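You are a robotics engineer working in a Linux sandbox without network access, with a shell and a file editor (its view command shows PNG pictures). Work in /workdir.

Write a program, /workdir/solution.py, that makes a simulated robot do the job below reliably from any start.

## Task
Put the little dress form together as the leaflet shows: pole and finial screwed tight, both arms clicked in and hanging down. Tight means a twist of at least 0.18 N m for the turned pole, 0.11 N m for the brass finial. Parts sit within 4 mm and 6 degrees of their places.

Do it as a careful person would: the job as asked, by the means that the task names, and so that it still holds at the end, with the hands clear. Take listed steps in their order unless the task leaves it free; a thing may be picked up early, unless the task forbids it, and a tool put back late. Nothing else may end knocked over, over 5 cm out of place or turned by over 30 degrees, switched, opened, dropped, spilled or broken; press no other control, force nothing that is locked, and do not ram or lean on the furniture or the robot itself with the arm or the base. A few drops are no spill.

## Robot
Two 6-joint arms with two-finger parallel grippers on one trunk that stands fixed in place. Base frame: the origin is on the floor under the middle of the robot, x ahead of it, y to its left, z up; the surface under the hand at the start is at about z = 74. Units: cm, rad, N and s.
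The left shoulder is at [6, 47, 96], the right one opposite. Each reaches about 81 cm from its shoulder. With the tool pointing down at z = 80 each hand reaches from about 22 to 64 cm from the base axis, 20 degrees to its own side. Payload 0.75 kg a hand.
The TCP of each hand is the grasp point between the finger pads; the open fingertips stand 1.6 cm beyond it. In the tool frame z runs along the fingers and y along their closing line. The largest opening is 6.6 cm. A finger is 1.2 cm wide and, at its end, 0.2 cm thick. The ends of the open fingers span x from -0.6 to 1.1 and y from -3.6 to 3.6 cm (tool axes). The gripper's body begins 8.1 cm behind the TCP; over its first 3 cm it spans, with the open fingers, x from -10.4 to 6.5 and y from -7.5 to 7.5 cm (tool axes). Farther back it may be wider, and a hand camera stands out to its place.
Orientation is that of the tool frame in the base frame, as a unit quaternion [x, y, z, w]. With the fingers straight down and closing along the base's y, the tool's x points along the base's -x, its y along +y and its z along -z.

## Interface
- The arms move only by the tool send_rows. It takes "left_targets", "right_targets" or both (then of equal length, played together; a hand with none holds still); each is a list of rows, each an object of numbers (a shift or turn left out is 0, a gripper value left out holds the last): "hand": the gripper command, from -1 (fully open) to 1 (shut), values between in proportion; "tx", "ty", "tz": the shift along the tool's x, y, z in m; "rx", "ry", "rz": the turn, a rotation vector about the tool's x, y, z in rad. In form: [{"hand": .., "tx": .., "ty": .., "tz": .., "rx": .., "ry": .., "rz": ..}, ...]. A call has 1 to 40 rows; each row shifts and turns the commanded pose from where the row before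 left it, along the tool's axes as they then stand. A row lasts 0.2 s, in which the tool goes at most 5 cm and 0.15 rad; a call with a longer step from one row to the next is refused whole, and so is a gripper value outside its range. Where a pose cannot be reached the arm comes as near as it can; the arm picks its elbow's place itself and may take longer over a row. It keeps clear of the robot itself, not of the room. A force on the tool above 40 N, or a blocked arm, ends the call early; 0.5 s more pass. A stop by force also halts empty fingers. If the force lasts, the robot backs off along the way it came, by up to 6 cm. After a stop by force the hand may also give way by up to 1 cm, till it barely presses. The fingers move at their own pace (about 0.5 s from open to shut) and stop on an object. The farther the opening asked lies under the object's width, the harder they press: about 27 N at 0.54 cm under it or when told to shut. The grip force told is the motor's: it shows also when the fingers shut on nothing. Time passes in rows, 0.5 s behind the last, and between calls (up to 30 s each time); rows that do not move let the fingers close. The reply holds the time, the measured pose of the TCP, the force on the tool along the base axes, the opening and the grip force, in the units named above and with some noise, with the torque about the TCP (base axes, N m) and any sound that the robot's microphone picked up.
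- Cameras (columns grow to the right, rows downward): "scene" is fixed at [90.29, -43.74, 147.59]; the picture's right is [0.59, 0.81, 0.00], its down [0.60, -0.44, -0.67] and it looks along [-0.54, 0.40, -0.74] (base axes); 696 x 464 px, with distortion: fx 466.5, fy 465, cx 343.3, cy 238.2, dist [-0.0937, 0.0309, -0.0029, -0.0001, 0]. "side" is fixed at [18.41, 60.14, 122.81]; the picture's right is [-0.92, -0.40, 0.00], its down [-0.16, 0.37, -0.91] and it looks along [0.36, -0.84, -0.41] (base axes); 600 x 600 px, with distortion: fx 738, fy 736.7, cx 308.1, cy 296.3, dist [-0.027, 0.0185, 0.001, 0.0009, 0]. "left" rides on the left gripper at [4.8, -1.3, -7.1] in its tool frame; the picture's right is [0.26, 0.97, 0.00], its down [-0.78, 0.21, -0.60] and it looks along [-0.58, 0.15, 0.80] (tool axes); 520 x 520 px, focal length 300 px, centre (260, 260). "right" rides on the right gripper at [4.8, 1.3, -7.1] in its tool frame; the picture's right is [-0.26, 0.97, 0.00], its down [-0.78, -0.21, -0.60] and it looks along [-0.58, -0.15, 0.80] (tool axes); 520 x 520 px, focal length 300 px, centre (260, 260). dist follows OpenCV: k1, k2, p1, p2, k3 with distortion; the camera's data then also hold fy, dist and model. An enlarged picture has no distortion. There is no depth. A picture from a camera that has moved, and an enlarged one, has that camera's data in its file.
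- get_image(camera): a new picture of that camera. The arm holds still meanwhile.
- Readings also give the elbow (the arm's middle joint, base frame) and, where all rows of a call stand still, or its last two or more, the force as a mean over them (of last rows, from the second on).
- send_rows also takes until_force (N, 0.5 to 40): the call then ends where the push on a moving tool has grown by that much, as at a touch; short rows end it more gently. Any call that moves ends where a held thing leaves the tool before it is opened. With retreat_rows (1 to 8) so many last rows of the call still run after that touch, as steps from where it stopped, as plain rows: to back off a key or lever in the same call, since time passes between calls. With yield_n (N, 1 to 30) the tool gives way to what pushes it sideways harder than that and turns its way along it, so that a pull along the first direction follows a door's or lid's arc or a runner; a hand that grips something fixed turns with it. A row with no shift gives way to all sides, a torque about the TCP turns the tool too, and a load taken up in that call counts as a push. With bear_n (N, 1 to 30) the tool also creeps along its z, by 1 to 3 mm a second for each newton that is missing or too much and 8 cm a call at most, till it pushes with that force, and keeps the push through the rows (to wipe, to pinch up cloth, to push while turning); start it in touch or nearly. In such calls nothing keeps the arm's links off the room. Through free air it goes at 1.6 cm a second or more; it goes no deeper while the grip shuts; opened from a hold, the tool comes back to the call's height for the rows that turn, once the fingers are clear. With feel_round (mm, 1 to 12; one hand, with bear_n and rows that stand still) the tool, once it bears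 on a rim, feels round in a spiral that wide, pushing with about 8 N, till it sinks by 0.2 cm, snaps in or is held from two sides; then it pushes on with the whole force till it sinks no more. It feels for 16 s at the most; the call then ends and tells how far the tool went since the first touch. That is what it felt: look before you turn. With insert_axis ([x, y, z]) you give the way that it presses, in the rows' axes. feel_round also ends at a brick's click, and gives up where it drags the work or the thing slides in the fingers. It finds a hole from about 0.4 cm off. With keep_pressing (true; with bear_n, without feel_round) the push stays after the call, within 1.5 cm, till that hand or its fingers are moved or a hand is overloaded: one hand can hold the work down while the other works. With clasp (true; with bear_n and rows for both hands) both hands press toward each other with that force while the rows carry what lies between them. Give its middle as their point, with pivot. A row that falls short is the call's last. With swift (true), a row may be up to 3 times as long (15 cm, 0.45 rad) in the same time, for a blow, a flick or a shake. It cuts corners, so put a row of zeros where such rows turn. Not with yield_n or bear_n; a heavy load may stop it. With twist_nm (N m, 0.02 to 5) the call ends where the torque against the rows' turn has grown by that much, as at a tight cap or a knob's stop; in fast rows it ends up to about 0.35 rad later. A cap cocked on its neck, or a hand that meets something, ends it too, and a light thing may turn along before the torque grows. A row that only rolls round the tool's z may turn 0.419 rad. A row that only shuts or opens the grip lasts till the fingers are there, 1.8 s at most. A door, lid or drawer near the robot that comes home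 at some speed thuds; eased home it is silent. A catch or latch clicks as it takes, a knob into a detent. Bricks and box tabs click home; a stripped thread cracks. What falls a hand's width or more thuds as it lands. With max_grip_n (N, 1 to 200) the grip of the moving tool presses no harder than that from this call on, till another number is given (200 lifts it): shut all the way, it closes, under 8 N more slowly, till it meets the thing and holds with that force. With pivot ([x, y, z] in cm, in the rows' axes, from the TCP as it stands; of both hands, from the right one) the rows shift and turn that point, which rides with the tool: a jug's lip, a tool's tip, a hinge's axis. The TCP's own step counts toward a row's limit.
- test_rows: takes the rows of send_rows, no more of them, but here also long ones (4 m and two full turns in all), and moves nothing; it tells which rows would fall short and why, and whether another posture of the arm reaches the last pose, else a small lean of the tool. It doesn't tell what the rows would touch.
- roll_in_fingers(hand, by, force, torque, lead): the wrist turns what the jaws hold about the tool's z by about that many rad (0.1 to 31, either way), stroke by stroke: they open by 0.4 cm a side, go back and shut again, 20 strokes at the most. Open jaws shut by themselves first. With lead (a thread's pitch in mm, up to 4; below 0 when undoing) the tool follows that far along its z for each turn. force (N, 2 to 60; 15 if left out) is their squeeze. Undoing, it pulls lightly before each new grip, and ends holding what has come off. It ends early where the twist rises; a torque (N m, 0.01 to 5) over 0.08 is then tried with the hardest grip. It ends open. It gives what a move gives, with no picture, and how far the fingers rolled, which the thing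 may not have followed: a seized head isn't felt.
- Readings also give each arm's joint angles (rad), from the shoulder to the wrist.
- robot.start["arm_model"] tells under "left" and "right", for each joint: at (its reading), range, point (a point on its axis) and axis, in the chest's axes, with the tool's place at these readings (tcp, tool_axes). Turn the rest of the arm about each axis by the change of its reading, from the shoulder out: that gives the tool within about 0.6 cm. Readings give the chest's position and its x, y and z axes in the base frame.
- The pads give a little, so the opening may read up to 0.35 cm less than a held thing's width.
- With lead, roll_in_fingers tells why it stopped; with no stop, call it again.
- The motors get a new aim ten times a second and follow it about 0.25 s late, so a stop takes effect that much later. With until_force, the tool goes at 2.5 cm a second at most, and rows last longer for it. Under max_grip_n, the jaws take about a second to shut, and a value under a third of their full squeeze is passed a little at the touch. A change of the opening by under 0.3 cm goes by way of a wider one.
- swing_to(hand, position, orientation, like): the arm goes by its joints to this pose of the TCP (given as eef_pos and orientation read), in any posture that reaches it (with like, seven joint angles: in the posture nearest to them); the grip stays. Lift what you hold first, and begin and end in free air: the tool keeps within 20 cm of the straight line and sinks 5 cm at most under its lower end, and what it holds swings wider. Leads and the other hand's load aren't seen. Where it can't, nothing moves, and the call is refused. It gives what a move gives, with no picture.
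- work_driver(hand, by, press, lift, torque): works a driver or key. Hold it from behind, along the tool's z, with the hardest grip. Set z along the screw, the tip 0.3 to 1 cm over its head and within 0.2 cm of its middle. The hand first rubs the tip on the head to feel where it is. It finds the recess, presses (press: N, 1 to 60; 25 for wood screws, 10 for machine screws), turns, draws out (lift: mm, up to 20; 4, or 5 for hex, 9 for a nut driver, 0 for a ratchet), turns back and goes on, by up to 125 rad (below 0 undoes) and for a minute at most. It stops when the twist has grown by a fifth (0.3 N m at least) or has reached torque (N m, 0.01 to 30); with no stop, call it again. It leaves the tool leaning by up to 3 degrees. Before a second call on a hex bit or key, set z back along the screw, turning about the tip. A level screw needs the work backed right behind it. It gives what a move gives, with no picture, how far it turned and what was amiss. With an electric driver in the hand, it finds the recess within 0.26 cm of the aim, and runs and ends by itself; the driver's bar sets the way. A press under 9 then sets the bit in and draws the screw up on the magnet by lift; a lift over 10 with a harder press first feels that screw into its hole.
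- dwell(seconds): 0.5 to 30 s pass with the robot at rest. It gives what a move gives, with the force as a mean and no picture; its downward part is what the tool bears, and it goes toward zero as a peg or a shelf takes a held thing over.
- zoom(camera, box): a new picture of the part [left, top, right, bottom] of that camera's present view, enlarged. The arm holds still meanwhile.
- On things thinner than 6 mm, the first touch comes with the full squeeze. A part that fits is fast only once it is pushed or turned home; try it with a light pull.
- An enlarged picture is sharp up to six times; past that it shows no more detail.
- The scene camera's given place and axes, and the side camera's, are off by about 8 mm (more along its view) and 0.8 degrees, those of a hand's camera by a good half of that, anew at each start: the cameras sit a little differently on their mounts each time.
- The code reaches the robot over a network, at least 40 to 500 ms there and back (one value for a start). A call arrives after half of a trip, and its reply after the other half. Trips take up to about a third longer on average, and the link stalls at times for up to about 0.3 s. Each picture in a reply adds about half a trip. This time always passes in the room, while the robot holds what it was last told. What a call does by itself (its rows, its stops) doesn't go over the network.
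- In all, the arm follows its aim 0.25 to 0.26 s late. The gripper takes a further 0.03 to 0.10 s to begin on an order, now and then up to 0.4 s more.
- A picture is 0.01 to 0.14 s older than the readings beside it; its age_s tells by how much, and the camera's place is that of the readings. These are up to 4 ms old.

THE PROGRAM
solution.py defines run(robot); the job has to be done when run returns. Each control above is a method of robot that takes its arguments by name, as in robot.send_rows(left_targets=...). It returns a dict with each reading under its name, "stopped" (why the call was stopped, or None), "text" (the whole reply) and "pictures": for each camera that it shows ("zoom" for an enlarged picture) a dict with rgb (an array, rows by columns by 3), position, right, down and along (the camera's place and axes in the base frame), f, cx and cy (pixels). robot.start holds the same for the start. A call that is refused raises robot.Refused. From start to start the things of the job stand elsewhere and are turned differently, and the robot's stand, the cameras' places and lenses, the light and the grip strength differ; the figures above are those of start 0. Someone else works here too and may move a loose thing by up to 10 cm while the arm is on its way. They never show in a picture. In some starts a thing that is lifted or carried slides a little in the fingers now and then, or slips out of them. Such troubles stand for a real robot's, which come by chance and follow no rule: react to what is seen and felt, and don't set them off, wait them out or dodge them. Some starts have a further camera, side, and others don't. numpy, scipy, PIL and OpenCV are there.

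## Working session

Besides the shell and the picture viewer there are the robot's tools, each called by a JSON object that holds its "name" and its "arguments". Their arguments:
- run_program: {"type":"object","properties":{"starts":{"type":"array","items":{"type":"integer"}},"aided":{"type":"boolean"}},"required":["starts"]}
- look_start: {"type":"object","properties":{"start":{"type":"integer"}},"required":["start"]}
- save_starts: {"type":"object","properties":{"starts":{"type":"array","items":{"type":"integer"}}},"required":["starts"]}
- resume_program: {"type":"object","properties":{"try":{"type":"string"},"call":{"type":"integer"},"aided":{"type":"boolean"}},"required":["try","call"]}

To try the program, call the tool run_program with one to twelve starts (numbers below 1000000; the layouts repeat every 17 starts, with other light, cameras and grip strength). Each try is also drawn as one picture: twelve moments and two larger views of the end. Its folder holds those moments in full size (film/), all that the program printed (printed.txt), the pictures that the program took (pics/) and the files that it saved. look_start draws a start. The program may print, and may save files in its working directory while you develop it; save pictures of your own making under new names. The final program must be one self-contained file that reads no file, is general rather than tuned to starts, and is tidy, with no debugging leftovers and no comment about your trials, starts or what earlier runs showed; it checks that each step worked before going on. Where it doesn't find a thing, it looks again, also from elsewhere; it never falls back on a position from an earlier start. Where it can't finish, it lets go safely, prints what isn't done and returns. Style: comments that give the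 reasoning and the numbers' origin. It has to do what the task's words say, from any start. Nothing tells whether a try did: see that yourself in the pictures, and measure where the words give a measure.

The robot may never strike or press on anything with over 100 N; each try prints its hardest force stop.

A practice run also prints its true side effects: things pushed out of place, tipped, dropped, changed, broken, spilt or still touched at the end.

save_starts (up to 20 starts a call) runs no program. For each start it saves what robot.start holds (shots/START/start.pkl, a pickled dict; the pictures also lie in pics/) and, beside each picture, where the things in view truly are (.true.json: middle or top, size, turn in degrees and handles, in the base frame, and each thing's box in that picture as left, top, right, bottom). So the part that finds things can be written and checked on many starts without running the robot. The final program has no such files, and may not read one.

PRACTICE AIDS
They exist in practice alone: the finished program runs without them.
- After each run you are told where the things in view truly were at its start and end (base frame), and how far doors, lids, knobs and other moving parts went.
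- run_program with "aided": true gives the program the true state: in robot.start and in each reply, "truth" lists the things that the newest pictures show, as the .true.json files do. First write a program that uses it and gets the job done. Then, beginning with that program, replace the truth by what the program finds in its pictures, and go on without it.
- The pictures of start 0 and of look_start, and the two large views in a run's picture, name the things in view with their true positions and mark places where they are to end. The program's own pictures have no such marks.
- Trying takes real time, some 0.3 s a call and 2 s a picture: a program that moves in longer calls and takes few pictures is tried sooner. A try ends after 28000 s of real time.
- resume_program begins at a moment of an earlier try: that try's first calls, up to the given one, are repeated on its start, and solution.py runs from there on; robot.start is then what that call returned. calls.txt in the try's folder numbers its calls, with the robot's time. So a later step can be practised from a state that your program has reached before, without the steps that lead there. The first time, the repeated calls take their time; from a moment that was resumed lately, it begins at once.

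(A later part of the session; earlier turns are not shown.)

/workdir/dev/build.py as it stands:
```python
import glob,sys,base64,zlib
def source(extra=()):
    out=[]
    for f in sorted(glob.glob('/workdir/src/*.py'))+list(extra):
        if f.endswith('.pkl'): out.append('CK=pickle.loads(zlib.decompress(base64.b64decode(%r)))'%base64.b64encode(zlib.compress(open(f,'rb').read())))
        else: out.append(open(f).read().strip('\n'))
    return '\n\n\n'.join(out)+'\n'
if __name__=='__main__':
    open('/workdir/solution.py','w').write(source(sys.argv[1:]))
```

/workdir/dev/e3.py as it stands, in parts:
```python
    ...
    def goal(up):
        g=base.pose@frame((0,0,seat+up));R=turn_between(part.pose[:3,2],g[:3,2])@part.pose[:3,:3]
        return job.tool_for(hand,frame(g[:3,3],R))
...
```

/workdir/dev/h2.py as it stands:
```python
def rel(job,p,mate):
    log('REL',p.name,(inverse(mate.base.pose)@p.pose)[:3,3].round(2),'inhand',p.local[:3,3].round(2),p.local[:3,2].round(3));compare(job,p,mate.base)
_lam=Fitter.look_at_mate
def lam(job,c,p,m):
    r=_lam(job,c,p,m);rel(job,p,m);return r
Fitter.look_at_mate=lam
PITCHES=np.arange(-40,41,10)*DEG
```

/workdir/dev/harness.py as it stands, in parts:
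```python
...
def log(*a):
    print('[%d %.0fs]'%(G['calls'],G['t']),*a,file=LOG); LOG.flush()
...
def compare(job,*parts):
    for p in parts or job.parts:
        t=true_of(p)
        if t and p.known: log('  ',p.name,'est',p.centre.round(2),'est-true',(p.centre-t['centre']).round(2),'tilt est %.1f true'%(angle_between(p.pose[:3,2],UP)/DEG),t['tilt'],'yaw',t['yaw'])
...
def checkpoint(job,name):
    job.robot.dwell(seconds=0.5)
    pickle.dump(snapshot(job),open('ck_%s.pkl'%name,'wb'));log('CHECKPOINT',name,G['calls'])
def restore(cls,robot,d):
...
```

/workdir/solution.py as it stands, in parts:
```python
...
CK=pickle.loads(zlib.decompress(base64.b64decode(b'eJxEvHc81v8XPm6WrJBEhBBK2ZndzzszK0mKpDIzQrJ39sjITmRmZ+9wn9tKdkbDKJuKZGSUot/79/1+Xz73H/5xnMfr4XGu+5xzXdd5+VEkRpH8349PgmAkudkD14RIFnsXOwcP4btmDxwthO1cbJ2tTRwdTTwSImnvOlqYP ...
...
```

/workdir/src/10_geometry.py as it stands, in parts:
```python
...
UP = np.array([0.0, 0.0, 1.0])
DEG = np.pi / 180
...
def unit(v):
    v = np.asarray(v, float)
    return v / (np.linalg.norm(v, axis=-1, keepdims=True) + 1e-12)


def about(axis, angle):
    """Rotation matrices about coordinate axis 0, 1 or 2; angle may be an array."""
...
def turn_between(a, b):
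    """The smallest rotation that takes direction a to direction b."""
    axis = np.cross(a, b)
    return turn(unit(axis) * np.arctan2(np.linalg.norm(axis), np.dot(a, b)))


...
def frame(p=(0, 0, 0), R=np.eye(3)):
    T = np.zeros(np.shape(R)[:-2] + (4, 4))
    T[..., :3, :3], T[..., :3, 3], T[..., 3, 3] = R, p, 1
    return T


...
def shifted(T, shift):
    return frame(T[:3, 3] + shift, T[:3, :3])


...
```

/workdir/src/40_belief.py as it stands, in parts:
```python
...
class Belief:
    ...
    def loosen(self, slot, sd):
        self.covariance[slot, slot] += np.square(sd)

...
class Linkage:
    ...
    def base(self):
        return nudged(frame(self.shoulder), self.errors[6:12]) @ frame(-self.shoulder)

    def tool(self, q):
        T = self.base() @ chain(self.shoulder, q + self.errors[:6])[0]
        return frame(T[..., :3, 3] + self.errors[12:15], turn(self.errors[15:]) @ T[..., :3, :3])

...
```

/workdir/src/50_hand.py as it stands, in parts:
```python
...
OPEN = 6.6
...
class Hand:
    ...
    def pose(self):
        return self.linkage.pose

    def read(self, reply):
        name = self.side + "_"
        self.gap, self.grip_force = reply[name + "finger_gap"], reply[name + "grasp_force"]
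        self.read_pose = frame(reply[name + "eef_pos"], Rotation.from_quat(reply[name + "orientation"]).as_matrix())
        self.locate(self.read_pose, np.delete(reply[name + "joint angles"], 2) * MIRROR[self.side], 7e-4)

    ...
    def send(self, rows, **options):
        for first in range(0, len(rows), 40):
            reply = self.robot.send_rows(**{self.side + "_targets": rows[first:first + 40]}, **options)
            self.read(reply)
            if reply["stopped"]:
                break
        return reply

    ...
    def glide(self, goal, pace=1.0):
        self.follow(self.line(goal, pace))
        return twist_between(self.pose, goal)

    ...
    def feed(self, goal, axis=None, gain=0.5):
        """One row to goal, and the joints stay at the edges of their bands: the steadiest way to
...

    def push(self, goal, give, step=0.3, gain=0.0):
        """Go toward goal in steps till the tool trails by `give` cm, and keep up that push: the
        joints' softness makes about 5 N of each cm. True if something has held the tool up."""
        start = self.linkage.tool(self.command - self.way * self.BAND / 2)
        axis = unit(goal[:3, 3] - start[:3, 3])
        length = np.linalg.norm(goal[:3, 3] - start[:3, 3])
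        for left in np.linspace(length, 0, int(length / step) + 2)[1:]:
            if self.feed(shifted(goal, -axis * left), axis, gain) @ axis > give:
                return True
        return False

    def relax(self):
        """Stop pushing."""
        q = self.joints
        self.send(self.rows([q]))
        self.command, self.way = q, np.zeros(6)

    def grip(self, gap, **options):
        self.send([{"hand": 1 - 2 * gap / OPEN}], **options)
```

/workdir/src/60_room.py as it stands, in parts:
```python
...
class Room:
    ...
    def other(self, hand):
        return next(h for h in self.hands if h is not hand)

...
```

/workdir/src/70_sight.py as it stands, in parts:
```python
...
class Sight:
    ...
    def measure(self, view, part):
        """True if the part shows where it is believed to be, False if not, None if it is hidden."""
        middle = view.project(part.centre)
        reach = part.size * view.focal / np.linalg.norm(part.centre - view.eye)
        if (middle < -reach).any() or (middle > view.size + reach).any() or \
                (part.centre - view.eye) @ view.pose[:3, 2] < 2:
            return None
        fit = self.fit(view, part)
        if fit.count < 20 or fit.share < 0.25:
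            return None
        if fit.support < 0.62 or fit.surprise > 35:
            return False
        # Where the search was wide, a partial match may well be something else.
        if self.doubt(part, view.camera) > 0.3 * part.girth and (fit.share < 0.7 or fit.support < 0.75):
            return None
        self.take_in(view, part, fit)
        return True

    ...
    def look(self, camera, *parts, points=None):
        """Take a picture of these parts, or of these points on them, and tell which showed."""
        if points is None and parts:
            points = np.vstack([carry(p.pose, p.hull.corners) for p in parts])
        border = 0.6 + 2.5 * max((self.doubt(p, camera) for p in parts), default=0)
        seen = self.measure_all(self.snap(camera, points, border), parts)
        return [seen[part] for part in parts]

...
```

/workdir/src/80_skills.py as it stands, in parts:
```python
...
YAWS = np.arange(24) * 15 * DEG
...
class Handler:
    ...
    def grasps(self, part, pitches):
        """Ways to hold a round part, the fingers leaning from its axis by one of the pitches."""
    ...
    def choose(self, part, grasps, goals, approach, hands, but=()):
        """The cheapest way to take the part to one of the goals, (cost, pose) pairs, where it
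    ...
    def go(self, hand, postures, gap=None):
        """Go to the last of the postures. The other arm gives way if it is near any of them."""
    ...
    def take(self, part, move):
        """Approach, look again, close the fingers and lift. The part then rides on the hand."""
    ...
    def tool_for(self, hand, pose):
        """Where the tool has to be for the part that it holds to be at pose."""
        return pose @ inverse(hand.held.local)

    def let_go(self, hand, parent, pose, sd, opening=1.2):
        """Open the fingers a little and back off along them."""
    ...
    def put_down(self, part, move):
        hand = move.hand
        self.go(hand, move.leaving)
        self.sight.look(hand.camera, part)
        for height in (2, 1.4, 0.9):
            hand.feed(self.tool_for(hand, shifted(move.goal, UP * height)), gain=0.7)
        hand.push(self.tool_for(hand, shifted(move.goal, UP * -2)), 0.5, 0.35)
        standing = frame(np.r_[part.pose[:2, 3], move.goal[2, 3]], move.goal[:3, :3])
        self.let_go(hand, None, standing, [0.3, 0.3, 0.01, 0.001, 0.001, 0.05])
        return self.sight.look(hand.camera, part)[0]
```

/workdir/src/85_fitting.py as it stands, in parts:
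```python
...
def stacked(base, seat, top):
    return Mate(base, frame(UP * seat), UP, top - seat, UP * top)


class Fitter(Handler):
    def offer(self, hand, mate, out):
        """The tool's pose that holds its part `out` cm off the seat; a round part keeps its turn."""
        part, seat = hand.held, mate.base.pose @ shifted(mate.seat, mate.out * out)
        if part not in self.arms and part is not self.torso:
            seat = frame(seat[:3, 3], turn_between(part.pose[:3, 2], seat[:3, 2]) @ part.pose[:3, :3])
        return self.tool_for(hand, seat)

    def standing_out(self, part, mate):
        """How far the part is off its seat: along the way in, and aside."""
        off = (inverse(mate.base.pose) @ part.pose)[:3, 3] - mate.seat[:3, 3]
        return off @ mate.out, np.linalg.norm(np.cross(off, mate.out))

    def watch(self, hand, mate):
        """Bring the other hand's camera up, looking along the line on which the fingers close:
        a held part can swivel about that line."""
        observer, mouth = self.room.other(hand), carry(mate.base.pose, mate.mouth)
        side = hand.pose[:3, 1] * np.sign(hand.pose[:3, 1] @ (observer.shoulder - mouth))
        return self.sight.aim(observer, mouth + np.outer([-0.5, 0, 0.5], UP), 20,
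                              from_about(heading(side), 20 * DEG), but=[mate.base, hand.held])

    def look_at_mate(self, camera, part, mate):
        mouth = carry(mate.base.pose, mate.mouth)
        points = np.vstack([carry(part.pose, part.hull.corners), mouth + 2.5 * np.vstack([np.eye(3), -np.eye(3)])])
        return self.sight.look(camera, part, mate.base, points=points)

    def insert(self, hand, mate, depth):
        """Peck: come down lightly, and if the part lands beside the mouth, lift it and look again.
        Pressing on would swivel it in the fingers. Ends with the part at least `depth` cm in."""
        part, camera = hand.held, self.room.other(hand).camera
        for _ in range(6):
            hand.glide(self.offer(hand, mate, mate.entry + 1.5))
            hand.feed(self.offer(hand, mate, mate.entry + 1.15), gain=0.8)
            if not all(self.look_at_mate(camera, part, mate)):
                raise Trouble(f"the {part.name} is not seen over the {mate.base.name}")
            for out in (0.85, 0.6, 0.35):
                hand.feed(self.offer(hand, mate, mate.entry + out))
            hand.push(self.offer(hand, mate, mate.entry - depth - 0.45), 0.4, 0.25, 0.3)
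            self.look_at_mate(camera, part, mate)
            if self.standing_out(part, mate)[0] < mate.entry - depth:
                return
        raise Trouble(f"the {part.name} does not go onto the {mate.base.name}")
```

```bash
cd /workdir && cat runs/017_start0/log.txt | cut -c1-400
```

```text
[161 303s]    l 1 rows relax [38.02 13.13 81.82] F [-3.1  1.3 -2.4] Mz 0.01 gap 2.46 26.7
[162 304s]    l 1 rows grip [38.03 13.11 81.82] F [-1.3  1.8  0.9] Mz -0.02 gap 3.55 0.0
[163 306s]    l 7 rows roll [37.98 13.08 81.8 ] F [-2.1 -0.4  0.3] Mz -0.02 gap 3.55 0.1
[163 306s]    q [-0.815  0.574  1.569  0.002  0.995 -2.882] M [0.15, 0.02, -0.02]
[163 306s] settle 0.09326748713190065
[164 308s]    l 1 rows grip [38.06 13.13 81.82] F [-1.5  1.8  1.1] Mz -0.04 gap 2.46 27.1
[165 308s]    l 2 rows feed [38.06 13.12 81.82] F [-6.1  4.9  4.2] Mz -0.03 gap 2.46 26.5
[166 313s]    l 15 rows roll [38.06 13.09 81.73] F [-4.8  4.6  3.3] Mz 0.08 gap 2.46 26.8
[166 313s]    q [-0.815  0.581  1.559  0.008  1.005  2.888] M [-0.07, 0.05, 0.08]
[167 313s] v167_right f804 foot 0.99/0/0.2 d[ 0.08  0.01 -0.  ], dish 0.92/1/0.8, pole 0.91/2/0.3 d[-0.05 -0.06 -0.08]
[167 313s] REL turned pole [0.01 0.01 2.88] inhand [0.01 0.01 2.88] [-0.005  0.001  1.   ]
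[167 313s]    turned pole est [38.09 13.07 83.19] est-true [-0.01 -0.03 -0.01] tilt est 0.3 true 0 yaw 130.0
[167 313s]    iron foot est [38.06 13.08 76.  ] est-true [-0.04 -0.02  0.  ] tilt est 0.0 true 0 yaw 165.0
[168 314s]    l 1 rows grip [38.29 12.93 81.72] F [-1.5  2.1  0.5] Mz 0.01 gap 3.55 0.2
[169 318s]    l 15 rows roll [38.37 12.95 81.74] F [-0.9  0.8  0.9] Mz -0.02 gap 3.55 0.1
[169 318s]    q [-0.813  0.581  1.559  0.009  0.99  -2.88 ] M [0.0, 0.04, -0.02]
[170 320s]    l 5 rows follow [38.19 13.16 81.69] F [-1.5  1.2  0.1] Mz 0.07 gap 3.55 0.0
[171 321s]    l 5 rows follow [38.09 13.13 81.74] F [-2.1  2.   0.8] Mz 0.02 gap 3.55 0.1
[171 321s] settle 0.08934009193381648
[172 322s]    l 1 rows grip [38.1  13.04 81.73] F [-1.4 -0.2  2.1] Mz -0.04 gap 2.46 27.5
[173 323s]    l 2 rows feed [38.11 13.03 81.73] F [-4.3  2.8  6.8] Mz 0.08 gap 2.46 27.2
[174 327s]    l 15 rows roll [38.13 13.03 81.62] F [-4.9  2.   5.4] Mz 0.08 gap 2.46 27.1
[174 327s]    q [-0.813  0.584  1.556  0.004  1.002  2.888] M [0.23, 0.1, 0.08]
[175 327s] v175_right f813 foot 0.99/1/0.2, dish 0.92/1/0.8, pole 0.94/1/0.3
[175 327s] REL turned pole [0.02 0.02 2.85] inhand [0.02 0.02 2.85] [-0.005  0.001  1.   ]
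[175 327s]    turned pole est [38.09 13.05 83.15] est-true [-0.01 -0.05  0.05] tilt est 0.3 true 0 yaw -157.0
[175 327s]    iron foot est [38.08 13.07 76.  ] est-true [-0.02 -0.03  0.  ] tilt est 0.0 true 0 yaw 165.0
[176 328s]    l 1 rows grip [38.36 12.99 81.59] F [-1.9  1.7  1.1] Mz 0.05 gap 3.55 0.1
[177 332s]    l 15 rows roll [38.35 13.04 81.58] F [-1.4  0.8  1.4] Mz -0.03 gap 3.55 0.0
[177 332s]    q [-0.811  0.585  1.557  0.006  0.994 -2.885] M [0.06, 0.02, -0.03]
[178 334s]    l 5 rows follow [38.38 13.06 81.56] F [ 2.5 -1.8  0.2] Mz 0.04 gap 3.55 0.1
[179 335s]    l 5 rows follow [38.15 13.23 81.68] F [-1.1  0.3  0. ] Mz 0.05 gap 3.55 0.0
[179 335s] settle 0.2004700592211067
[180 336s]    l 1 rows grip [38.06 13.13 81.69] F [ 0.6 -1.   0.4] Mz 0.02 gap 2.46 27.0
[181 337s]    l 2 rows feed [38.06 13.13 81.69] F [-3.   2.8  2.7] Mz -0.02 gap 2.46 27.5
[182 342s]    l 15 rows roll [38.22 13.15 81.62] F [-0.6  1.9  2.2] Mz 0.07 gap 2.46 27.1
[182 342s]    q [-0.812  0.585  1.556  0.009  1.004  2.884] M [-0.05, 0.32, 0.07]
[183 342s] v183_right f813 foot 0.96/5/0.2 d[ 0.32  0.07 -0.01], dish 0.91/6/0.8 d[0.28 0.01 0.03], pole 0.95/2/0.3
[183 342s] REL turned pole [0.03 0.02 2.8 ] inhand [0.03 0.02 2.8 ] [-0.005  0.001  1.   ]
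[183 342s]    turned pole est [38.35 13.08 83.11] est-true [-0.05 -0.02  0.01] tilt est 0.3 true 0 yaw -65.0
[183 342s]    iron foot est [38.36 13.1  76.  ] est-true [-0.04 -0.    0.  ] tilt est 0.0 true 0 yaw 160.0
[184 343s]    l 1 rows grip [38.3  13.11 81.59] F [-0.2 -0.1  0.8] Mz 0.06 gap 3.55 0.1
[185 347s]    l 15 rows roll [38.09 12.99 81.5 ] F [ 0.  -1.7  3. ] Mz -0.03 gap 3.55 0.1
[185 347s]    q [-0.817  0.586  1.559  0.009  0.997 -2.888] M [0.2, 0.19, -0.03]
[186 348s]    l 5 rows follow [38.1  12.97 81.55] F [ 0.3 -1.2 -0.1] Mz 0.02 gap 3.55 0.1
[187 350s]    l 5 rows follow [38.25 12.92 81.59] F [ 0.1 -0.4 -0.2] Mz 0.02 gap 3.55 0.1
[187 350s] settle 0.1864597817906783
[188 351s]    l 1 rows grip [38.31 12.98 81.58] F [-1.2  0.7  0.2] Mz 0.02 gap 2.48 27.3
[189 352s]    l 2 rows feed [38.32 12.97 81.56] F [-2.3  1.   2.1] Mz -0.03 gap 2.48 26.9
[190 356s]    l 15 rows roll [38.29 12.99 81.47] F [-0.5 -1.4  3.8] Mz 0.09 gap 2.48 27.2
[190 356s]    q [-0.812  0.591  1.55   0.004  1.002  2.891] M [0.2, 0.03, 0.09]
[191 356s] v191_right f826 foot 0.99/1/0.2 d[-0.11  0.02 -0.01], dish 0.91/1/0.8 d[-0.11 -0.02  0.01], pole 0.95/2/0.3 d[-0.02  0.01 -0.12]
[191 356s] REL turned pole [0.03 0.02 2.69] inhand [0.03 0.02 2.69] [-0.004  0.     1.   ]
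[191 356s]    turned pole est [38.24 13.08 82.99] est-true [-0.06 -0.02 -0.01] tilt est 0.3 true 0 yaw -36.0
[191 356s]    iron foot est [38.24 13.09 76.  ] est-true [-0.06 -0.01  0.  ] tilt est 0.0 true 0 yaw 160.0
[192 357s]    l 1 rows grip [38.36 13.02 81.46] F [ 0.7 -0.3  1. ] Mz 0.03 gap 3.57 0.0
[193 360s]    l 15 rows roll [38.4  13.12 81.45] F [-2.5  1.4  0.8] Mz -0.06 gap 3.57 0.1
[193 360s]    q [-0.81   0.591  1.55   0.01   1.002 -2.887] M [-0.03, -0.03, -0.06]
[194 362s]    l 5 rows follow [38.34 13.17 81.45] F [ 1.2 -0.2 -0.6] Mz 0.04 gap 3.57 0.0
[195 364s]    l 5 rows follow [38.48 12.98 81.47] F [ 0.4 -1.5 -0.7] Mz 0.02 gap 3.57 0.0
[195 364s] settle 0.2601772607246055
[196 365s]    l 1 rows grip [38.4  12.9  81.48] F [ 0.7 -1.4  0.2] Mz -0.06 gap 2.46 26.5
[197 366s]    l 2 rows feed [38.4  12.9  81.48] F [-5.   3.6  0.9] Mz 0.0 gap 2.46 27.3
[198 370s] TEXT send_rows {'twist_nm': 0.15} t: 370.0 | left joints allow a turn about the tool's z of: [1.571, -4.363] | stopped in row 12 (left hand): the torque grew by the amount asked; the commanded pose is now the measured one
[198 370s]    l 15 rows roll [38.48 13.02 81.37] F [ 0.9 -0.8  0.1] Mz -0.3 gap 2.48 27.0
[198 370s]    q [-0.81   0.595  1.546  0.009  1.     1.366] M [0.05, 0.05, -0.3]
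[199 370s] v199_right f830 foot 0.96/2/0.2 d[ 0.2  -0.   -0.01], dish 0.90/2/0.8 d[ 0.19 -0.06  0.  ], pole 0.85/8/0.8 d[ 0.08  0.07 -0.17]
[199 370s] REL turned pole [0.02 0.   2.57] inhand [0.02 0.   2.57] [-0.002  0.003  1.   ]
[199 370s]    turned pole est [38.42 13.03 82.88] est-true [-0.08  0.03 -0.02] tilt est 0.2 true 0 yaw 84.0
[199 370s]    iron foot est [38.44 13.04 76.  ] est-true [-0.06  0.04  0.  ] tilt est 0.0 true 0 yaw 160.0
[200 371s] CHECKPOINT snug 200
[201 372s]    l 1 rows roll [38.48 13.03 81.37] F [ 0.9 -1.1  1.5] Mz 0.2 gap 2.46 26.8
[201 372s]    q [-0.81   0.595  1.546  0.008  1.     1.358] M [0.1, 0.01, 0.2]
[202 373s]    l 1 rows roll [38.5  13.04 81.37] F [ 0.8 -1.5  1.1] Mz 0.28 gap 2.46 27.2
[202 373s]    q [-0.81   0.595  1.547  0.009  1.     1.369] M [0.05, 0.1, 0.28]
[203 374s]    l 1 rows roll [38.5  13.05 81.37] F [-0.5 -1.9  0.8] Mz 0.34 gap 2.46 26.5
[203 374s]    q [-0.809  0.595  1.547  0.009  1.     1.389] M [0.04, 0.09, 0.34]
[204 375s]    l 1 rows roll [38.51 13.06 81.36] F [ 1.4 -2.3  1.8] Mz 0.34 gap 2.46 27.7
[204 375s]    q [-0.809  0.595  1.548  0.01   0.998  1.407] M [0.03, 0.07, 0.34]
[205 375s]    l 1 rows roll [38.51 13.06 81.36] F [ 0.1 -1.4  0.4] Mz 0.37 gap 2.46 27.2
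[205 375s]    q [-0.809  0.594  1.548  0.01   0.998  1.424] M [0.07, 0.04, 0.37]
[206 376s]    l 1 rows roll [38.51 13.06 81.38] F [ 0.5 -2.   1.2] Mz 0.36 gap 2.46 27.1
[206 376s]    q [-0.808  0.594  1.548  0.007  0.998  1.45 ] M [-0.01, 0.08, 0.36]
[207 377s]    l 1 rows roll [38.51 13.06 81.38] F [ 1.1 -2.3  1.4] Mz 0.39 gap 2.48 27.4
[207 377s]    q [-0.808  0.594  1.548  0.007  0.998  1.468] M [0.0, 0.08, 0.39]
[208 378s]    l 1 rows roll [38.53 13.05 81.38] F [ 1.3 -2.1  0.6] Mz 0.35 gap 2.44 27.2
[208 378s]    q [-0.808  0.594  1.549  0.007  0.996  1.487] M [0.08, 0.17, 0.35]
[209 379s]    l 1 rows roll [38.55 13.06 81.38] F [ 1.5 -1.4  0.3] Mz 0.35 gap 2.44 27.4
[209 379s]    q [-0.808  0.594  1.548  0.009  0.997  1.51 ] M [0.08, 0.19, 0.35]
[210 379s]    l 1 rows roll [38.55 13.07 81.38] F [ 0.6 -1.6  0.6] Mz 0.33 gap 2.48 26.8
[210 379s]    q [-0.808  0.594  1.548  0.009  0.997  1.53 ] M [0.05, 0.03, 0.33]
[211 380s]    l 1 rows roll [38.56 13.08 81.38] F [ 0.8 -1.6  1.1] Mz 0.36 gap 2.48 27.1
[211 380s]    q [-0.808  0.594  1.548  0.01   0.997  1.546] M [0.03, 0.07, 0.36]
[212 381s]    l 1 rows roll [38.54 13.1  81.39] F [-1.   2.3 -0.1] Mz 0.32 gap 2.48 26.8
[212 381s]    q [-0.808  0.594  1.548  0.01   0.998  1.571] M [0.05, 0.03, 0.32]
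[213 381s] v213_right f839 foot 0.98/0/0.2, dish 0.91/0/0.8, pole 0.85/5/0.8
[213 381s] REL turned pole [ 0.01 -0.01  2.56] inhand [ 0.01 -0.01  2.56] [-0.     0.004  1.   ]
[213 381s]    turned pole est [38.42 13.07 82.87] est-true [-0.08  0.07 -0.03] tilt est 0.2 true 0 yaw 82.0
[213 381s]    iron foot est [38.43 13.07 76.  ] est-true [-0.07  0.07  0.  ] tilt est 0.0 true 0 yaw 159.0
[214 382s]    l 1 rows roll [38.56 13.09 81.38] F [ 0.8 -1.2  1.4] Mz 0.24 gap 2.48 27.6
[214 382s]    q [-0.808  0.594  1.549  0.008  0.997  1.672] M [0.05, 0.06, 0.24]
[215 383s]    l 1 rows roll [38.55 13.12 81.38] F [-1.7  1.2  0. ] Mz 0.22 gap 2.46 27.0
[215 383s]    q [-0.808  0.593  1.549  0.01   0.998  1.77 ] M [-0.06, -0.1, 0.22]
[216 384s]    l 1 rows roll [38.53 13.11 81.38] F [ 0.5 -1.   0.9] Mz 0.29 gap 2.46 26.6
[216 384s]    q [-0.808  0.594  1.549  0.009  0.999  1.865] M [0.02, 0.1, 0.29]
[217 385s]    l 1 rows roll [38.6  13.13 81.37] F [ 0.4 -2.   1.8] Mz 0.39 gap 2.48 27.4
[217 385s]    q [-0.808  0.594  1.548  0.014  0.997  1.964] M [0.0, -0.24, 0.39]
[218 386s]    l 1 rows roll [38.86 13.48 81.39] F [-0.5  2.5  0.2] Mz 0.28 gap 2.48 26.6
[218 386s]    q [-0.799  0.593  1.549  0.012  1.     2.077] M [-0.11, -0.44, 0.28]
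[219 386s] v219_right f839 foot 0.76/2/0.2 d[0.11 0.18 0.01], dish 0.90/12/0.8 d[0.2  0.42 0.02], pole 0.84/3/0.6
[219 386s] REL turned pole [ 0.01 -0.02  2.6 ] inhand [ 0.01 -0.02  2.6 ] [0.001 0.006 1.   ]
[219 386s]    turned pole est [38.62 13.5  82.9 ] est-true [-0.08 -0.    0.  ] tilt est 0.3 true 0 yaw 75.0
[219 386s]    iron foot est [38.64 13.5  76.  ] est-true [-0.06 -0.    0.  ] tilt est 0.0 true 0 yaw 153.0
```

```bash
cd /workdir
python3 - <<'EOF'
s=open('src/50_hand.py').read()
a=s.index('    def push(self'); b=s.index('    def relax')
s=s[:a]+'''    def push(self, goal, force, step=0.3, gain=0.0):
        """Go toward goal in steps till the push has grown by `force`; True if it has. While all
        joints keep going one way their friction is steady, and the force reads to about 1 N."""
        start = self.linkage.tool(self.command - self.way * self.BAND / 2)
        axis = unit(goal[:3, 3] - start[:3, 3])
        length = np.linalg.norm(goal[:3, 3] - start[:3, 3])
        free = [self.force @ axis]
        for left in np.linspace(length, 0, int(length / step) + 2)[1:]:
            lag = self.feed(shifted(goal, -axis * left), axis, gain) @ axis
            if np.median(free[:5]) - self.force @ axis > force or lag > 0.3 + force / 10:
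                return True
            free.append(self.force @ axis)
        return False

    def roll(self, angle, **options):
        """Turn the last joint alone; rows that do only that may be 0.419 rad long."""
        count = int(abs(angle) / 0.41) + 1
        stopped = self.send([{"rz": float(angle / count)}] * count, **options)["stopped"]
        self.command = self.command + [0, 0, 0, 0, 0, angle]
        if stopped:
            self.command, self.way = self.joints, np.zeros(6)
        return stopped

'''+s[b:]
s=s.replace('''        self.read_pose = frame(''','''        self.force, self.moment = np.array(reply[name + "wrist_force"]), np.array(reply[name + "moment"])
        self.read_pose = frame(''')
s=s.replace('''    def grip(self, gap, **options):
        self.send([{"hand": 1 - 2 * gap / OPEN}], **options)''','''    def grip(self, gap, force=200):
        self.send([{"hand": float(1 - 2 * gap / OPEN)}], max_grip_n=force)''')
open('src/50_hand.py','w').write(s)
s=open('src/80_skills.py').read()
s=s.replace("hand.push(self.tool_for(hand, shifted(move.goal, UP * -2)), 0.5, 0.35)","hand.push(self.tool_for(hand, shifted(move.goal, UP * -2)), 8 if part is self.foot else 3.5)")
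open('src/80_skills.py','w').write(s)
s=open('src/85_fitting.py').read()
s=s.replace("mate.entry - depth - 0.45), 0.4, 0.25, 0.3)","mate.entry - depth - 0.3), 3.5, 0.25, 0.3)")
s+='''
    def mount(self, part, mate, move):
        hand = move.hand
        self.take(part, move)
        self.sight.look(hand.camera, part)
        self.go(hand, move.leaving)
        self.sight.look(hand.camera, part, mate.base)
        self.watch(hand, mate)
        self.insert(hand, mate, 0.25)
        hand.push(self.offer(hand, mate, -0.8), 4.5, 0.4)
        camera = self.room.other(hand).camera
        self.look_at_mate(camera, part, mate)
        out = self.standing_out(part, mate)[0]
        seat = mate.base.pose @ shifted(mate.seat, mate.out * out)
        seat[:3, :3] = turn_between(part.pose[:3, 2], seat[:3, 2]) @ part.pose[:3, :3]
        hand.relax()
        self.let_go(hand, mate.base, seat, [0.04, 0.04, 0.2, 0.01, 0.01, 0.05])
        self.look_at_mate(camera, part, mate)
'''
open('src/85_fitting.py','w').write(s)
EOF
cat >> dev/h2.py <<'EOF'
PITCHES=np.arange(-90,91,10)*DEG
def mates(job):
    return {job.dish:stacked(job.foot,2.2,4),job.pole:stacked(job.foot,2.6,4),job.collar:stacked(job.pole,6.5,12.6),job.torso:stacked(job.pole,7.88,12.6),job.cap:stacked(job.torso,20,21.9),job.finial:stacked(job.torso,21,21.9)}
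def mount(job,p,hands=None,pitches=PITCHES):
    mate=mates(job)[p];t0=time.process_time()
    m=job.choose(p,list(job.grasps(p,pitches)),[(0,mate.base.pose@mate.seat@frame(R=about(2,a))) for a in YAWS],mate.out*(mate.entry+2),hands or job.hands)
    log('MOUNT',p.name,'cpu',time.process_time()-t0,m.cost,m.hand.side,'pitch',m.grasp.cost/1.5/DEG,m.taking[0],m.leaving[0])
    job.mount(p,mate,m)
EOF
cat > dev/e5.py <<'EOF'
def main(robot):
    job=restore(Fitter,robot,CK);S=job.sight;job.room.leaflet_x=lambda y:62.
    h=job.left;p=job.pole;o=job.right;mate=stacked(job.foot,2.62,4.0)
    for i in range(6): h.roll(.025)
    h.grip(4.2);h.relax();h.glide(shifted(h.pose,UP*11),1.5)
    job.belief.loosen(job.foot.slot,[.15,.15,0,0,0,0]);S.look(h.camera,job.foot,p);compare(job,p,job.foot)
    mount(job,job.collar);checkpoint(job,'collar')
    mount(job,job.torso);checkpoint(job,'torso')
EOF
python3 dev/build.py dev/harness.py runs/017_start0/ck_snug.pkl dev/h2.py dev/e5.py
```

```text
(no output)
```

{"name": "resume_program", "arguments": {"try": "017_start0", "call": 200, "aided": true}}

```text
start 0: the program ran to its end; ended at 445 s after 32 calls; force stops 0; side effects: df collar is still touched; picture: runs/018_start0/film.png
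truly, at the start (base frame, cm): iron foot middle [42.3, -12.1, 76.0], turned -92.0 degrees; pin dish middle [54.9, 4.4, 74.7], turned 68.0 degrees; brass collar middle [56.3, -4.2, 74.7], turned 36.0 degrees; linen torso middle [33.9, -28.5, 84.9], turned 128.0 degrees; neck cap middle [31.9, -2.2, 74.5], turned -25.0 degrees; padded arm middle [51.2, -27.0, 74.9], turned -5.0 degrees; padded arm middle [49.1, -21.1, 74.9], turned -180.0 degrees; turned pole middle [47.8, -0.9, 80.3], turned -90.0 degrees; brass finial middle [30.3, -9.9, 75.8], turned -157.0 degrees; full bobbin middle [50.5, 14.7, 74.6], turned -90.0 degrees; full bobbin middle [50.5, 20.0, 74.6], turned -90.0 degrees; cotton reel middle [56.5, 14.7, 76.2], turned -90.0 degrees; satin ribbon reel middle [52.0, -59.2, 77.1], turned 155.0 degrees; cotton reel middle [56.5, 20.0, 76.2], turned -90.0 degrees; full bobbin middle [50.5, 25.3, 74.6], turned -90.0 degrees
truly, at the end (base frame, cm): iron foot middle [38.5, 13.0, 76.0], turned 160.0 degrees; pin dish middle [38.5, 13.0, 76.9], turned 58.0 degrees; brass collar middle [38.4, 13.2, 90.7], turned 59.0 degrees; linen torso middle [33.9, -28.5, 84.9], turned 128.0 degrees; neck cap middle [31.9, -2.2, 74.5], turned -25.0 degrees; padded arm middle [51.2, -27.0, 74.9], turned -5.0 degrees; padded arm middle [49.1, -21.1, 74.9], turned -180.0 degrees; turned pole middle [38.5, 13.0, 82.9], turned 84.0 degrees; brass finial middle [30.3, -9.9, 75.8], turned -157.0 degrees; full bobbin middle [50.5, 14.7, 74.6], turned -90.0 degrees; full bobbin middle [50.5, 20.0, 74.6], turned -90.0 degrees; cotton reel middle [56.5, 14.7, 76.2], turned -90.0 degrees; full bobbin middle [50.5, 25.3, 74.6], turned -90.0 degrees; cotton reel middle [56.5,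 20.0, 76.2], turned -90.0 degrees; cotton reel middle [56.5, 25.3, 76.2], turned -90.0 degrees; full bobbin middle [50.5, 30.6, 74.6], turned -90.0 degrees
```

```bash
cd /workdir && cat runs/018_start0/log.txt | cut -c1-170
```

```text
[201 372s]    l 1 rows roll [38.49 13.04 81.39] F [ 0.9 -1.4  1. ] Mz 0.25 gap 2.46 27.3
[202 373s]    l 1 rows roll [38.5  13.05 81.39] F [ 0.1 -0.7  1.3] Mz 0.32 gap 2.46 26.7
[203 374s]    l 1 rows roll [38.51 13.03 81.39] F [ 0.6 -1.9  0.8] Mz 0.31 gap 2.46 27.2
[204 375s]    l 1 rows roll [38.5  13.05 81.38] F [ 1.1 -2.2  2.2] Mz 0.39 gap 2.46 27.0
[205 376s]    l 1 rows roll [38.5  13.05 81.38] F [ 1.3 -1.   1.1] Mz 0.39 gap 2.46 27.1
[206 376s]    l 1 rows roll [38.51 13.05 81.39] F [ 1.  -2.6  1.2] Mz 0.35 gap 2.44 26.3
[207 377s]    l 1 rows grip [38.6  13.06 81.38] F [ 1.9 -1.4  0.2] Mz 0.08 gap 4.24 0.0
[208 378s]    l 1 rows relax [38.61 13.   81.36] F [ 1.7 -1.4 -0.1] Mz -0.09 gap 4.24 0.0
[209 381s]    l 12 rows follow [38.46 13.13 92.  ] F [-0.3  0.  -0.4] Mz -0.04 gap 4.24 0.0
[210 381s] v210_left f703 foot 1.00/0/0.6, dish 0.92/5/0.8 d[0.04 0.02 0.11], pole 0.88/3/0.9
[210 381s]    turned pole est [38.46 13.09 82.88] est-true [-0.04  0.09 -0.02] tilt est 0.2 true 0 yaw 84.0
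[210 381s]    iron foot est [38.47 13.09 76.  ] est-true [-0.03  0.09  0.  ] tilt est 0.0 true 0 yaw 160.0
[210 381s] MOUNT brass collar cpu 0.09355777799999998 1.3561272838321754 right pitch 29.999999999999996 [ 0.701  1.063  0.926 -0.05   0.689  0.152] [ 1.061  1.024  0.69  
[213 408s]    r 119 rows follow [53.43 -5.79 79.83] F [-5.  -3.7  0.2] Mz -0.02 gap 6.6 0.0
[214 408s] v214_right f1609 collar 0.86/1/1.0
[215 410s]    r 5 rows follow [54.05 -5.97 80.09] F [ 2.9  2.3 -1.3] Mz 0.04 gap 6.6 0.2
[216 411s]    r 1 rows grip [54.05 -5.97 80.09] F [ 2.5  2.3 -1.5] Mz 0.0 gap 5.21 0.0
[217 413s]    r 7 rows follow [54.95 -5.09 77.51] F [-3.8 -3.6  0.5] Mz -0.01 gap 5.21 0.1
[218 413s] v218_right f1369 collar 0.87/0/1.0
[219 415s]    r 6 rows follow [55.94 -4.29 75.96] F [-1.2 -1.7  0.1] Mz -0.02 gap 5.21 0.1
[220 416s]    r 5 rows follow [55.96 -4.31 75.95] F [5.2 5.  0.3] Mz 0.03 gap 5.21 0.1
[221 418s]    r 5 rows follow [55.84 -4.44 75.93] F [ 3.   3.1 -0.9] Mz 0.04 gap 5.21 0.2
[222 420s]    r 1 rows grip [55.8  -4.43 75.93] F [5.6 4.3 0.2] Mz -0.02 gap 2.91 27.1
[223 422s]    r 8 rows follow [55.42 -4.72 77.85] F [ 0.5  1.6 -1.3] Mz -0.06 gap 2.91 27.1
[224 424s]    r 6 rows follow [55.81 -4.51 78.93] F [ 4.3  3.7 -2.5] Mz 0.01 gap 2.91 27.4
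[225 424s] v225_right f1047 collar 0.92/0/0.9
[226 431s]    l 30 rows follow [ 32.85  38.68 110.57] F [-0.9  0.9 -0.3] Mz 0.0 gap 4.24 0.1
[227 437s]    r 28 rows follow [38.11 12.4  94.12] F [ -6.3 -10.3  -2.7] Mz -0.07 gap 2.91 26.4
[228 437s] v228_right f542 collar 0.94/0/0.9, foot 0.98/0/0.2, dish 0.91/0/0.1, pole 0.89/1/0.7
[229 442s]    l 19 rows follow [32.15 20.91 95.55] F [ 0.3  0.2 -0.3] Mz -0.03 gap 6.6 0.1
[230 444s]    r 6 rows follow [38.47 12.51 92.14] F [-3.5 -6.2 -1.2] Mz 0.03 gap 2.91 27.3
[231 445s]    r 2 rows feed [38.11 12.81 91.94] F [ 4.1  7.  -0.3] Mz 0.03 gap 2.91 27.0
[232 445s] v232_left f1576 collar 0.81/2/0.5, pole 0.98/0/0.2
[232 445s] REL brass collar [ 0.25  0.05 13.45] inhand [0.52 0.01 1.91] [-0.502  0.003 -0.865]
[232 445s]    brass collar est [38.34 13.26 90.72] est-true [-0.06  0.06  0.02] tilt est 0.4 true 0 yaw 59.0
[232 445s]    turned pole est [38.44 13.07 82.89] est-true [-0.06  0.07 -0.01] tilt est 0.2 true 0 yaw 84.0
[232 445s] Traceback (most recent call last):
  File "solution.py", line 1536, in run
    try: main(robot)
         ~~~~^^^^^^^
  File "solution.py", line 1566, in main
    mount(job,job.collar);checkpoint(job,'collar')
    ~~~~~^^^^^^^^^^^^^^^^
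  File "solution.py", line 1557, in mount
    job.mount(p,mate,m)
    ~~~~~~~~~^^^^^^^^^^
  File "solution.py", line 1430, in mount
    self.insert(hand, mate, 0.25)
    ~~~~~~~~~~~^^^^^^^^^^^^^^^^^^
  File "solution.py", line 1414, in insert
    raise Trouble(f"the {part.name} is not seen over the {mate.base.name}")
<run_path>.Trouble: the brass collar is not seen over the turned pole
```

View /workdir/runs/018_start0/v232_left.jpg

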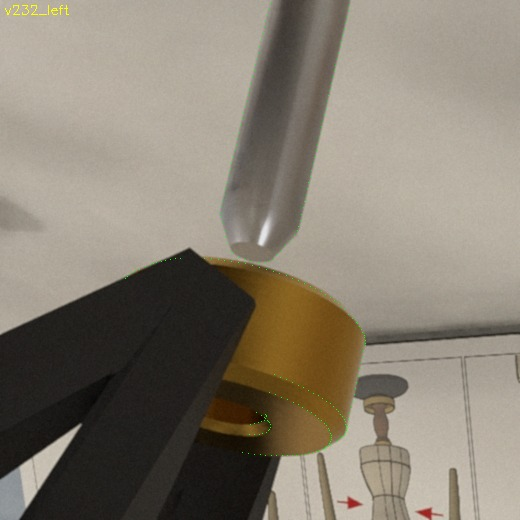

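```bash
cd /workdir && sed -i 's/if fit.count < 20 or fit.share < 0.25:/if fit.count < (20 if fit.share > 0.25 else 60):/' src/70_sight.py && python3 dev/build.py dev/harness.py runs/017_start0/ck_snug.pkl dev/h2.py dev/e5.py
```

```text
(no output)
```

{"name": "resume_program", "arguments": {"try": "017_start0", "call": 200, "aided": true}}

```text
start 0: the program ran to its end; ended at 509 s after 70 calls; force stops 0; side effects: df torso is still touched; picture: runs/019_start0/film.png
truly, at the start (base frame, cm): iron foot middle [42.3, -12.1, 76.0], turned -92.0 degrees; pin dish middle [54.9, 4.4, 74.7], turned 68.0 degrees; brass collar middle [56.3, -4.2, 74.7], turned 36.0 degrees; linen torso middle [33.9, -28.5, 84.9], turned 128.0 degrees; neck cap middle [31.9, -2.2, 74.5], turned -25.0 degrees; padded arm middle [51.2, -27.0, 74.9], turned -5.0 degrees; padded arm middle [49.1, -21.1, 74.9], turned -180.0 degrees; turned pole middle [47.8, -0.9, 80.3], turned -90.0 degrees; brass finial middle [30.3, -9.9, 75.8], turned -157.0 degrees; full bobbin middle [50.5, 14.7, 74.6], turned -90.0 degrees; full bobbin middle [50.5, 20.0, 74.6], turned -90.0 degrees; cotton reel middle [56.5, 14.7, 76.2], turned -90.0 degrees; satin ribbon reel middle [52.0, -59.2, 77.1], turned 155.0 degrees; cotton reel middle [56.5, 20.0, 76.2], turned -90.0 degrees; full bobbin middle [50.5, 25.3, 74.6], turned -90.0 degrees
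truly, at the end (base frame, cm): iron foot middle [38.5, 13.0, 76.0], turned 160.0 degrees; pin dish middle [38.5, 13.0, 76.9], turned 58.0 degrees; brass collar middle [38.5, 13.0, 83.7], turned 59.0 degrees; linen torso middle [38.5, 13.7, 101.6], turned -84.0 degrees; neck cap middle [31.9, -2.2, 74.5], turned -25.0 degrees; padded arm middle [51.2, -27.0, 74.9], turned -5.0 degrees; padded arm middle [49.1, -21.1, 74.9], turned -180.0 degrees; turned pole middle [38.5, 13.0, 82.9], turned 84.0 degrees; brass finial middle [30.3, -9.9, 75.8], turned -157.0 degrees; full bobbin middle [50.5, 20.0, 74.6], turned -90.0 degrees; full bobbin middle [50.5, 14.7, 74.6], turned -90.0 degrees; full bobbin middle [50.5, 25.3, 74.6], turned -90.0 degrees; full bobbin middle [50.5, 30.6, 74.6], turned -90.0 degrees; cotton reel middle [56.5, 20.0, 76.2], turned -90.0 degrees; cotton reel middle [56.5, 14.7, 76.2], turned -90.0 degrees; cotton reel middle [56.5, 25.3, 76.2], turned -90.0 degrees
```

```bash
cd /workdir && tail -n +36 runs/019_start0/log.txt | cut -c1-170
```

```text
[232 444s]    r 2 rows feed [38.45 12.41 91.18] F [-1.1 -1.1 -2.3] Mz 0.05 gap 2.91 26.9
[233 445s]    r 2 rows feed [37.93 12.7  91.02] F [ 6.7 11.9 -0.4] Mz -0.01 gap 2.91 26.8
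[234 446s]    r 2 rows feed [38.18 12.51 91.  ] F [ 1.5  2.1 -2.2] Mz -0.02 gap 2.91 27.2
[235 447s]    r 2 rows feed [38.17 12.67 91.05] F [ 6.3 10.9  0.2] Mz 0.05 gap 2.91 26.9
[236 448s]    r 2 rows feed [38.23 12.62 90.88] F [ 6.3 11.4 -0.7] Mz 0.05 gap 2.91 27.2
[237 449s]    r 2 rows feed [38.23 12.64 90.81] F [ 2.3  2.6 -1.3] Mz 0.01 gap 2.91 27.0
[238 450s]    r 2 rows feed [38.21 12.67 90.69] F [ 6.2  9.9 -0.1] Mz 0.02 gap 2.91 27.2
[239 450s] v239_left f1660 pole 0.98/0/0.1, collar 0.83/5/0.4 d[-0.09  0.1   0.09]
[239 450s] REL brass collar [ 0.07  0.   12.2 ] inhand [0.57 0.03 1.9 ] [-0.504 -0.007 -0.864]
[239 450s]    brass collar est [38.42 13.1  89.48] est-true [-0.08  0.1   0.08] tilt est 0.3 true 0 yaw 58.0
[239 450s]    turned pole est [38.43 13.07 82.89] est-true [-0.07  0.07 -0.01] tilt est 0.2 true 0 yaw 84.0
[240 451s]    r 2 rows feed [38.16 12.73 90.61] F [2.8 4.6 0.2] Mz 0.07 gap 2.91 27.2
[241 452s]    r 2 rows feed [38.14 12.71 90.02] F [5.1 9.5 0.1] Mz 0.06 gap 2.91 26.9
[242 453s]    r 2 rows feed [38.15 12.71 89.66] F [ 0.7  2.7 -2.2] Mz 0.07 gap 2.91 26.7
[243 454s]    r 2 rows feed [38.15 12.7  89.35] F [2.4 2.1 1.8] Mz 0.01 gap 2.91 27.2
[244 455s]    r 2 rows feed [38.11 12.68 88.75] F [0.7 2.2 0.4] Mz 0.05 gap 2.91 26.6
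[245 456s]    r 2 rows feed [38.15 12.67 88.66] F [0.8 1.4 1.3] Mz 0.01 gap 2.91 26.7
[246 457s]    r 2 rows feed [38.15 12.68 88.46] F [0.5 1.2 1.4] Mz 0.04 gap 2.91 26.5
[247 458s]    r 2 rows feed [38.15 12.68 88.23] F [0.9 0.7 1.9] Mz 0.04 gap 2.91 26.9
[248 458s] v248_left f1418 pole 0.89/3/0.1, collar 0.84/1/0.4
[248 458s] REL brass collar [ 0.09 -0.    9.71] inhand [0.57 0.02 1.91] [-0.504 -0.007 -0.864]
[248 458s]    brass collar est [38.41 13.12 86.98] est-true [-0.09  0.02  0.08] tilt est 0.8 true 1 yaw 59.0
[248 458s]    turned pole est [38.43 13.06 82.89] est-true [-0.07  0.06 -0.01] tilt est 0.2 true 0 yaw 84.0
[249 460s]    r 1 rows relax [38.15 12.63 87.65] F [ 6.2 10.5 -1.9] Mz -0.01 gap 2.91 27.1
[250 461s]    r 1 rows grip [38.12 12.65 87.67] F [ 4.9  9.4 -0.6] Mz -0.02 gap 4.11 0.0
[251 463s]    r 8 rows follow [36.87 10.45 91.95] F [ 3.8  6.  -0.3] Mz -0.01 gap 4.11 0.0
[252 463s] v252_left f1322 pole 0.96/0/0.2, collar 0.12/4/0.9 d[ 0.05  0.04 -0.29]
[252 463s] REL brass collar [-0.   -0.    9.71] inhand [-0.   -0.    9.71] [-0.  0.  1.]
[252 463s]    brass collar est [38.44 13.04 86.98] est-true [-0.06  0.04  3.28] tilt est 0.2 true 0 yaw 59.0
[252 463s]    turned pole est [38.43 13.07 82.89] est-true [-0.07  0.07 -0.01] tilt est 0.2 true 0 yaw 84.0
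[253 465s] CHECKPOINT collar 253
[253 465s] MOUNT linen torso cpu 0.12097197900000012 1.6769884765446195 right pitch 50.0 [ 0.832  0.487  1.535 -0.464  1.917  2.6  ] [ 1.065  0.65   0.894 -0.041  0.784  
[255 475s]    r 43 rows follow [ 34.34 -23.96  97.47] F [ 1.1  1.2 -0.6] Mz -0.02 gap 6.6 0.1
[256 475s] v256_right f607 torso 0.83/2/0.5 d[ 0.12 -0.01 -0.03]
[257 477s]    r 5 rows follow [ 34.43 -24.1   97.36] F [-1.3 -0.7 -0.4] Mz -0.04 gap 6.6 0.1
[258 478s]    r 1 rows grip [ 34.45 -24.11  97.37] F [-0.9 -0.1 -0.6] Mz 0.03 gap 4.9 0.0
[259 480s]    r 8 rows follow [ 34.1  -26.63  94.81] F [ 0.8  1.1 -0.4] Mz 0.04 gap 4.9 0.0
[260 480s] v260_right f471 torso 0.83/1/0.5
[261 482s]    r 6 rows follow [ 33.89 -27.81  93.89] F [ 0.7  1.9 -0.2] Mz -0.01 gap 4.9 0.0
[262 483s]    r 5 rows follow [ 34.02 -27.88  93.87] F [ 0.5  0.1 -0.5] Mz -0.05 gap 4.9 0.1
[263 484s]    r 1 rows grip [ 34.03 -27.95  94.24] F [-0.6  0.   3.7] Mz -0.06 gap 2.67 26.9
[264 487s]    r 8 rows follow [ 34.07 -27.99  96.93] F [-1.6 -0.8 -4. ] Mz 0.04 gap 2.66 27.2
[265 487s] v265_right f400 torso 0.81/9/0.5 d[0.11 0.   0.04]
[266 491s]    l 19 rows follow [ 33.13  38.52 110.29] F [-2.1  0.9 -1. ] Mz -0.03 gap 6.6 0.1
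[268 503s]    r 53 rows follow [ 37.9   12.42 110.98] F [-4.3 -8.1 -4.6] Mz -0.04 gap 2.62 26.9
[269 503s] v269_right f436 torso 0.36/7/0.5 d[-0.04  0.   -0.09]
[270 508s]    l 22 rows follow [29.97 18.38 95.92] F [ 0.2  0.  -1.5] Mz 0.0 gap 6.6 0.1
[270 508s] Traceback (most recent call last):
  File "solution.py", line 1536, in run
    try: main(robot)
         ~~~~^^^^^^^
  File "solution.py", line 1567, in main
    mount(job,job.torso);checkpoint(job,'torso')
    ~~~~~^^^^^^^^^^^^^^^
  File "solution.py", line 1557, in mount
    job.mount(p,mate,m)
    ~~~~~~~~~^^^^^^^^^^
  File "solution.py", line 1430, in mount
    self.insert(hand, mate, 0.25)
    ~~~~~~~~~~~^^^^^^^^^^^^^^^^^^
  File "solution.py", line 1411, in insert
    hand.glide(self.offer(hand, mate, mate.entry + 1.5))
    ~~~~~~~~~~^^^^^^^^^^^^^^^^^^^^^^^^^^^^^^^^^^^^^^^^^^
  File "solution.py", line 787, in glide
    self.follow(self.line(goal, pace))
                ~~~~~~~~~^^^^^^^^^^^^
  File "solution.py", line 783, in line
    path.append(self.posture(nudged(start, twist * i / count), path[-1]))
                ~~~~~~~~~~~~^^^^^^^^^^^^^^^^^^^^^^^^^^^^^^^^^^^^^^^^^^^^
  File "solution.py", line 720, in posture
    raise Trouble(f"the {self.side} arm does not reach there")
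<run_path>.Trouble: the right arm does not reach there
```

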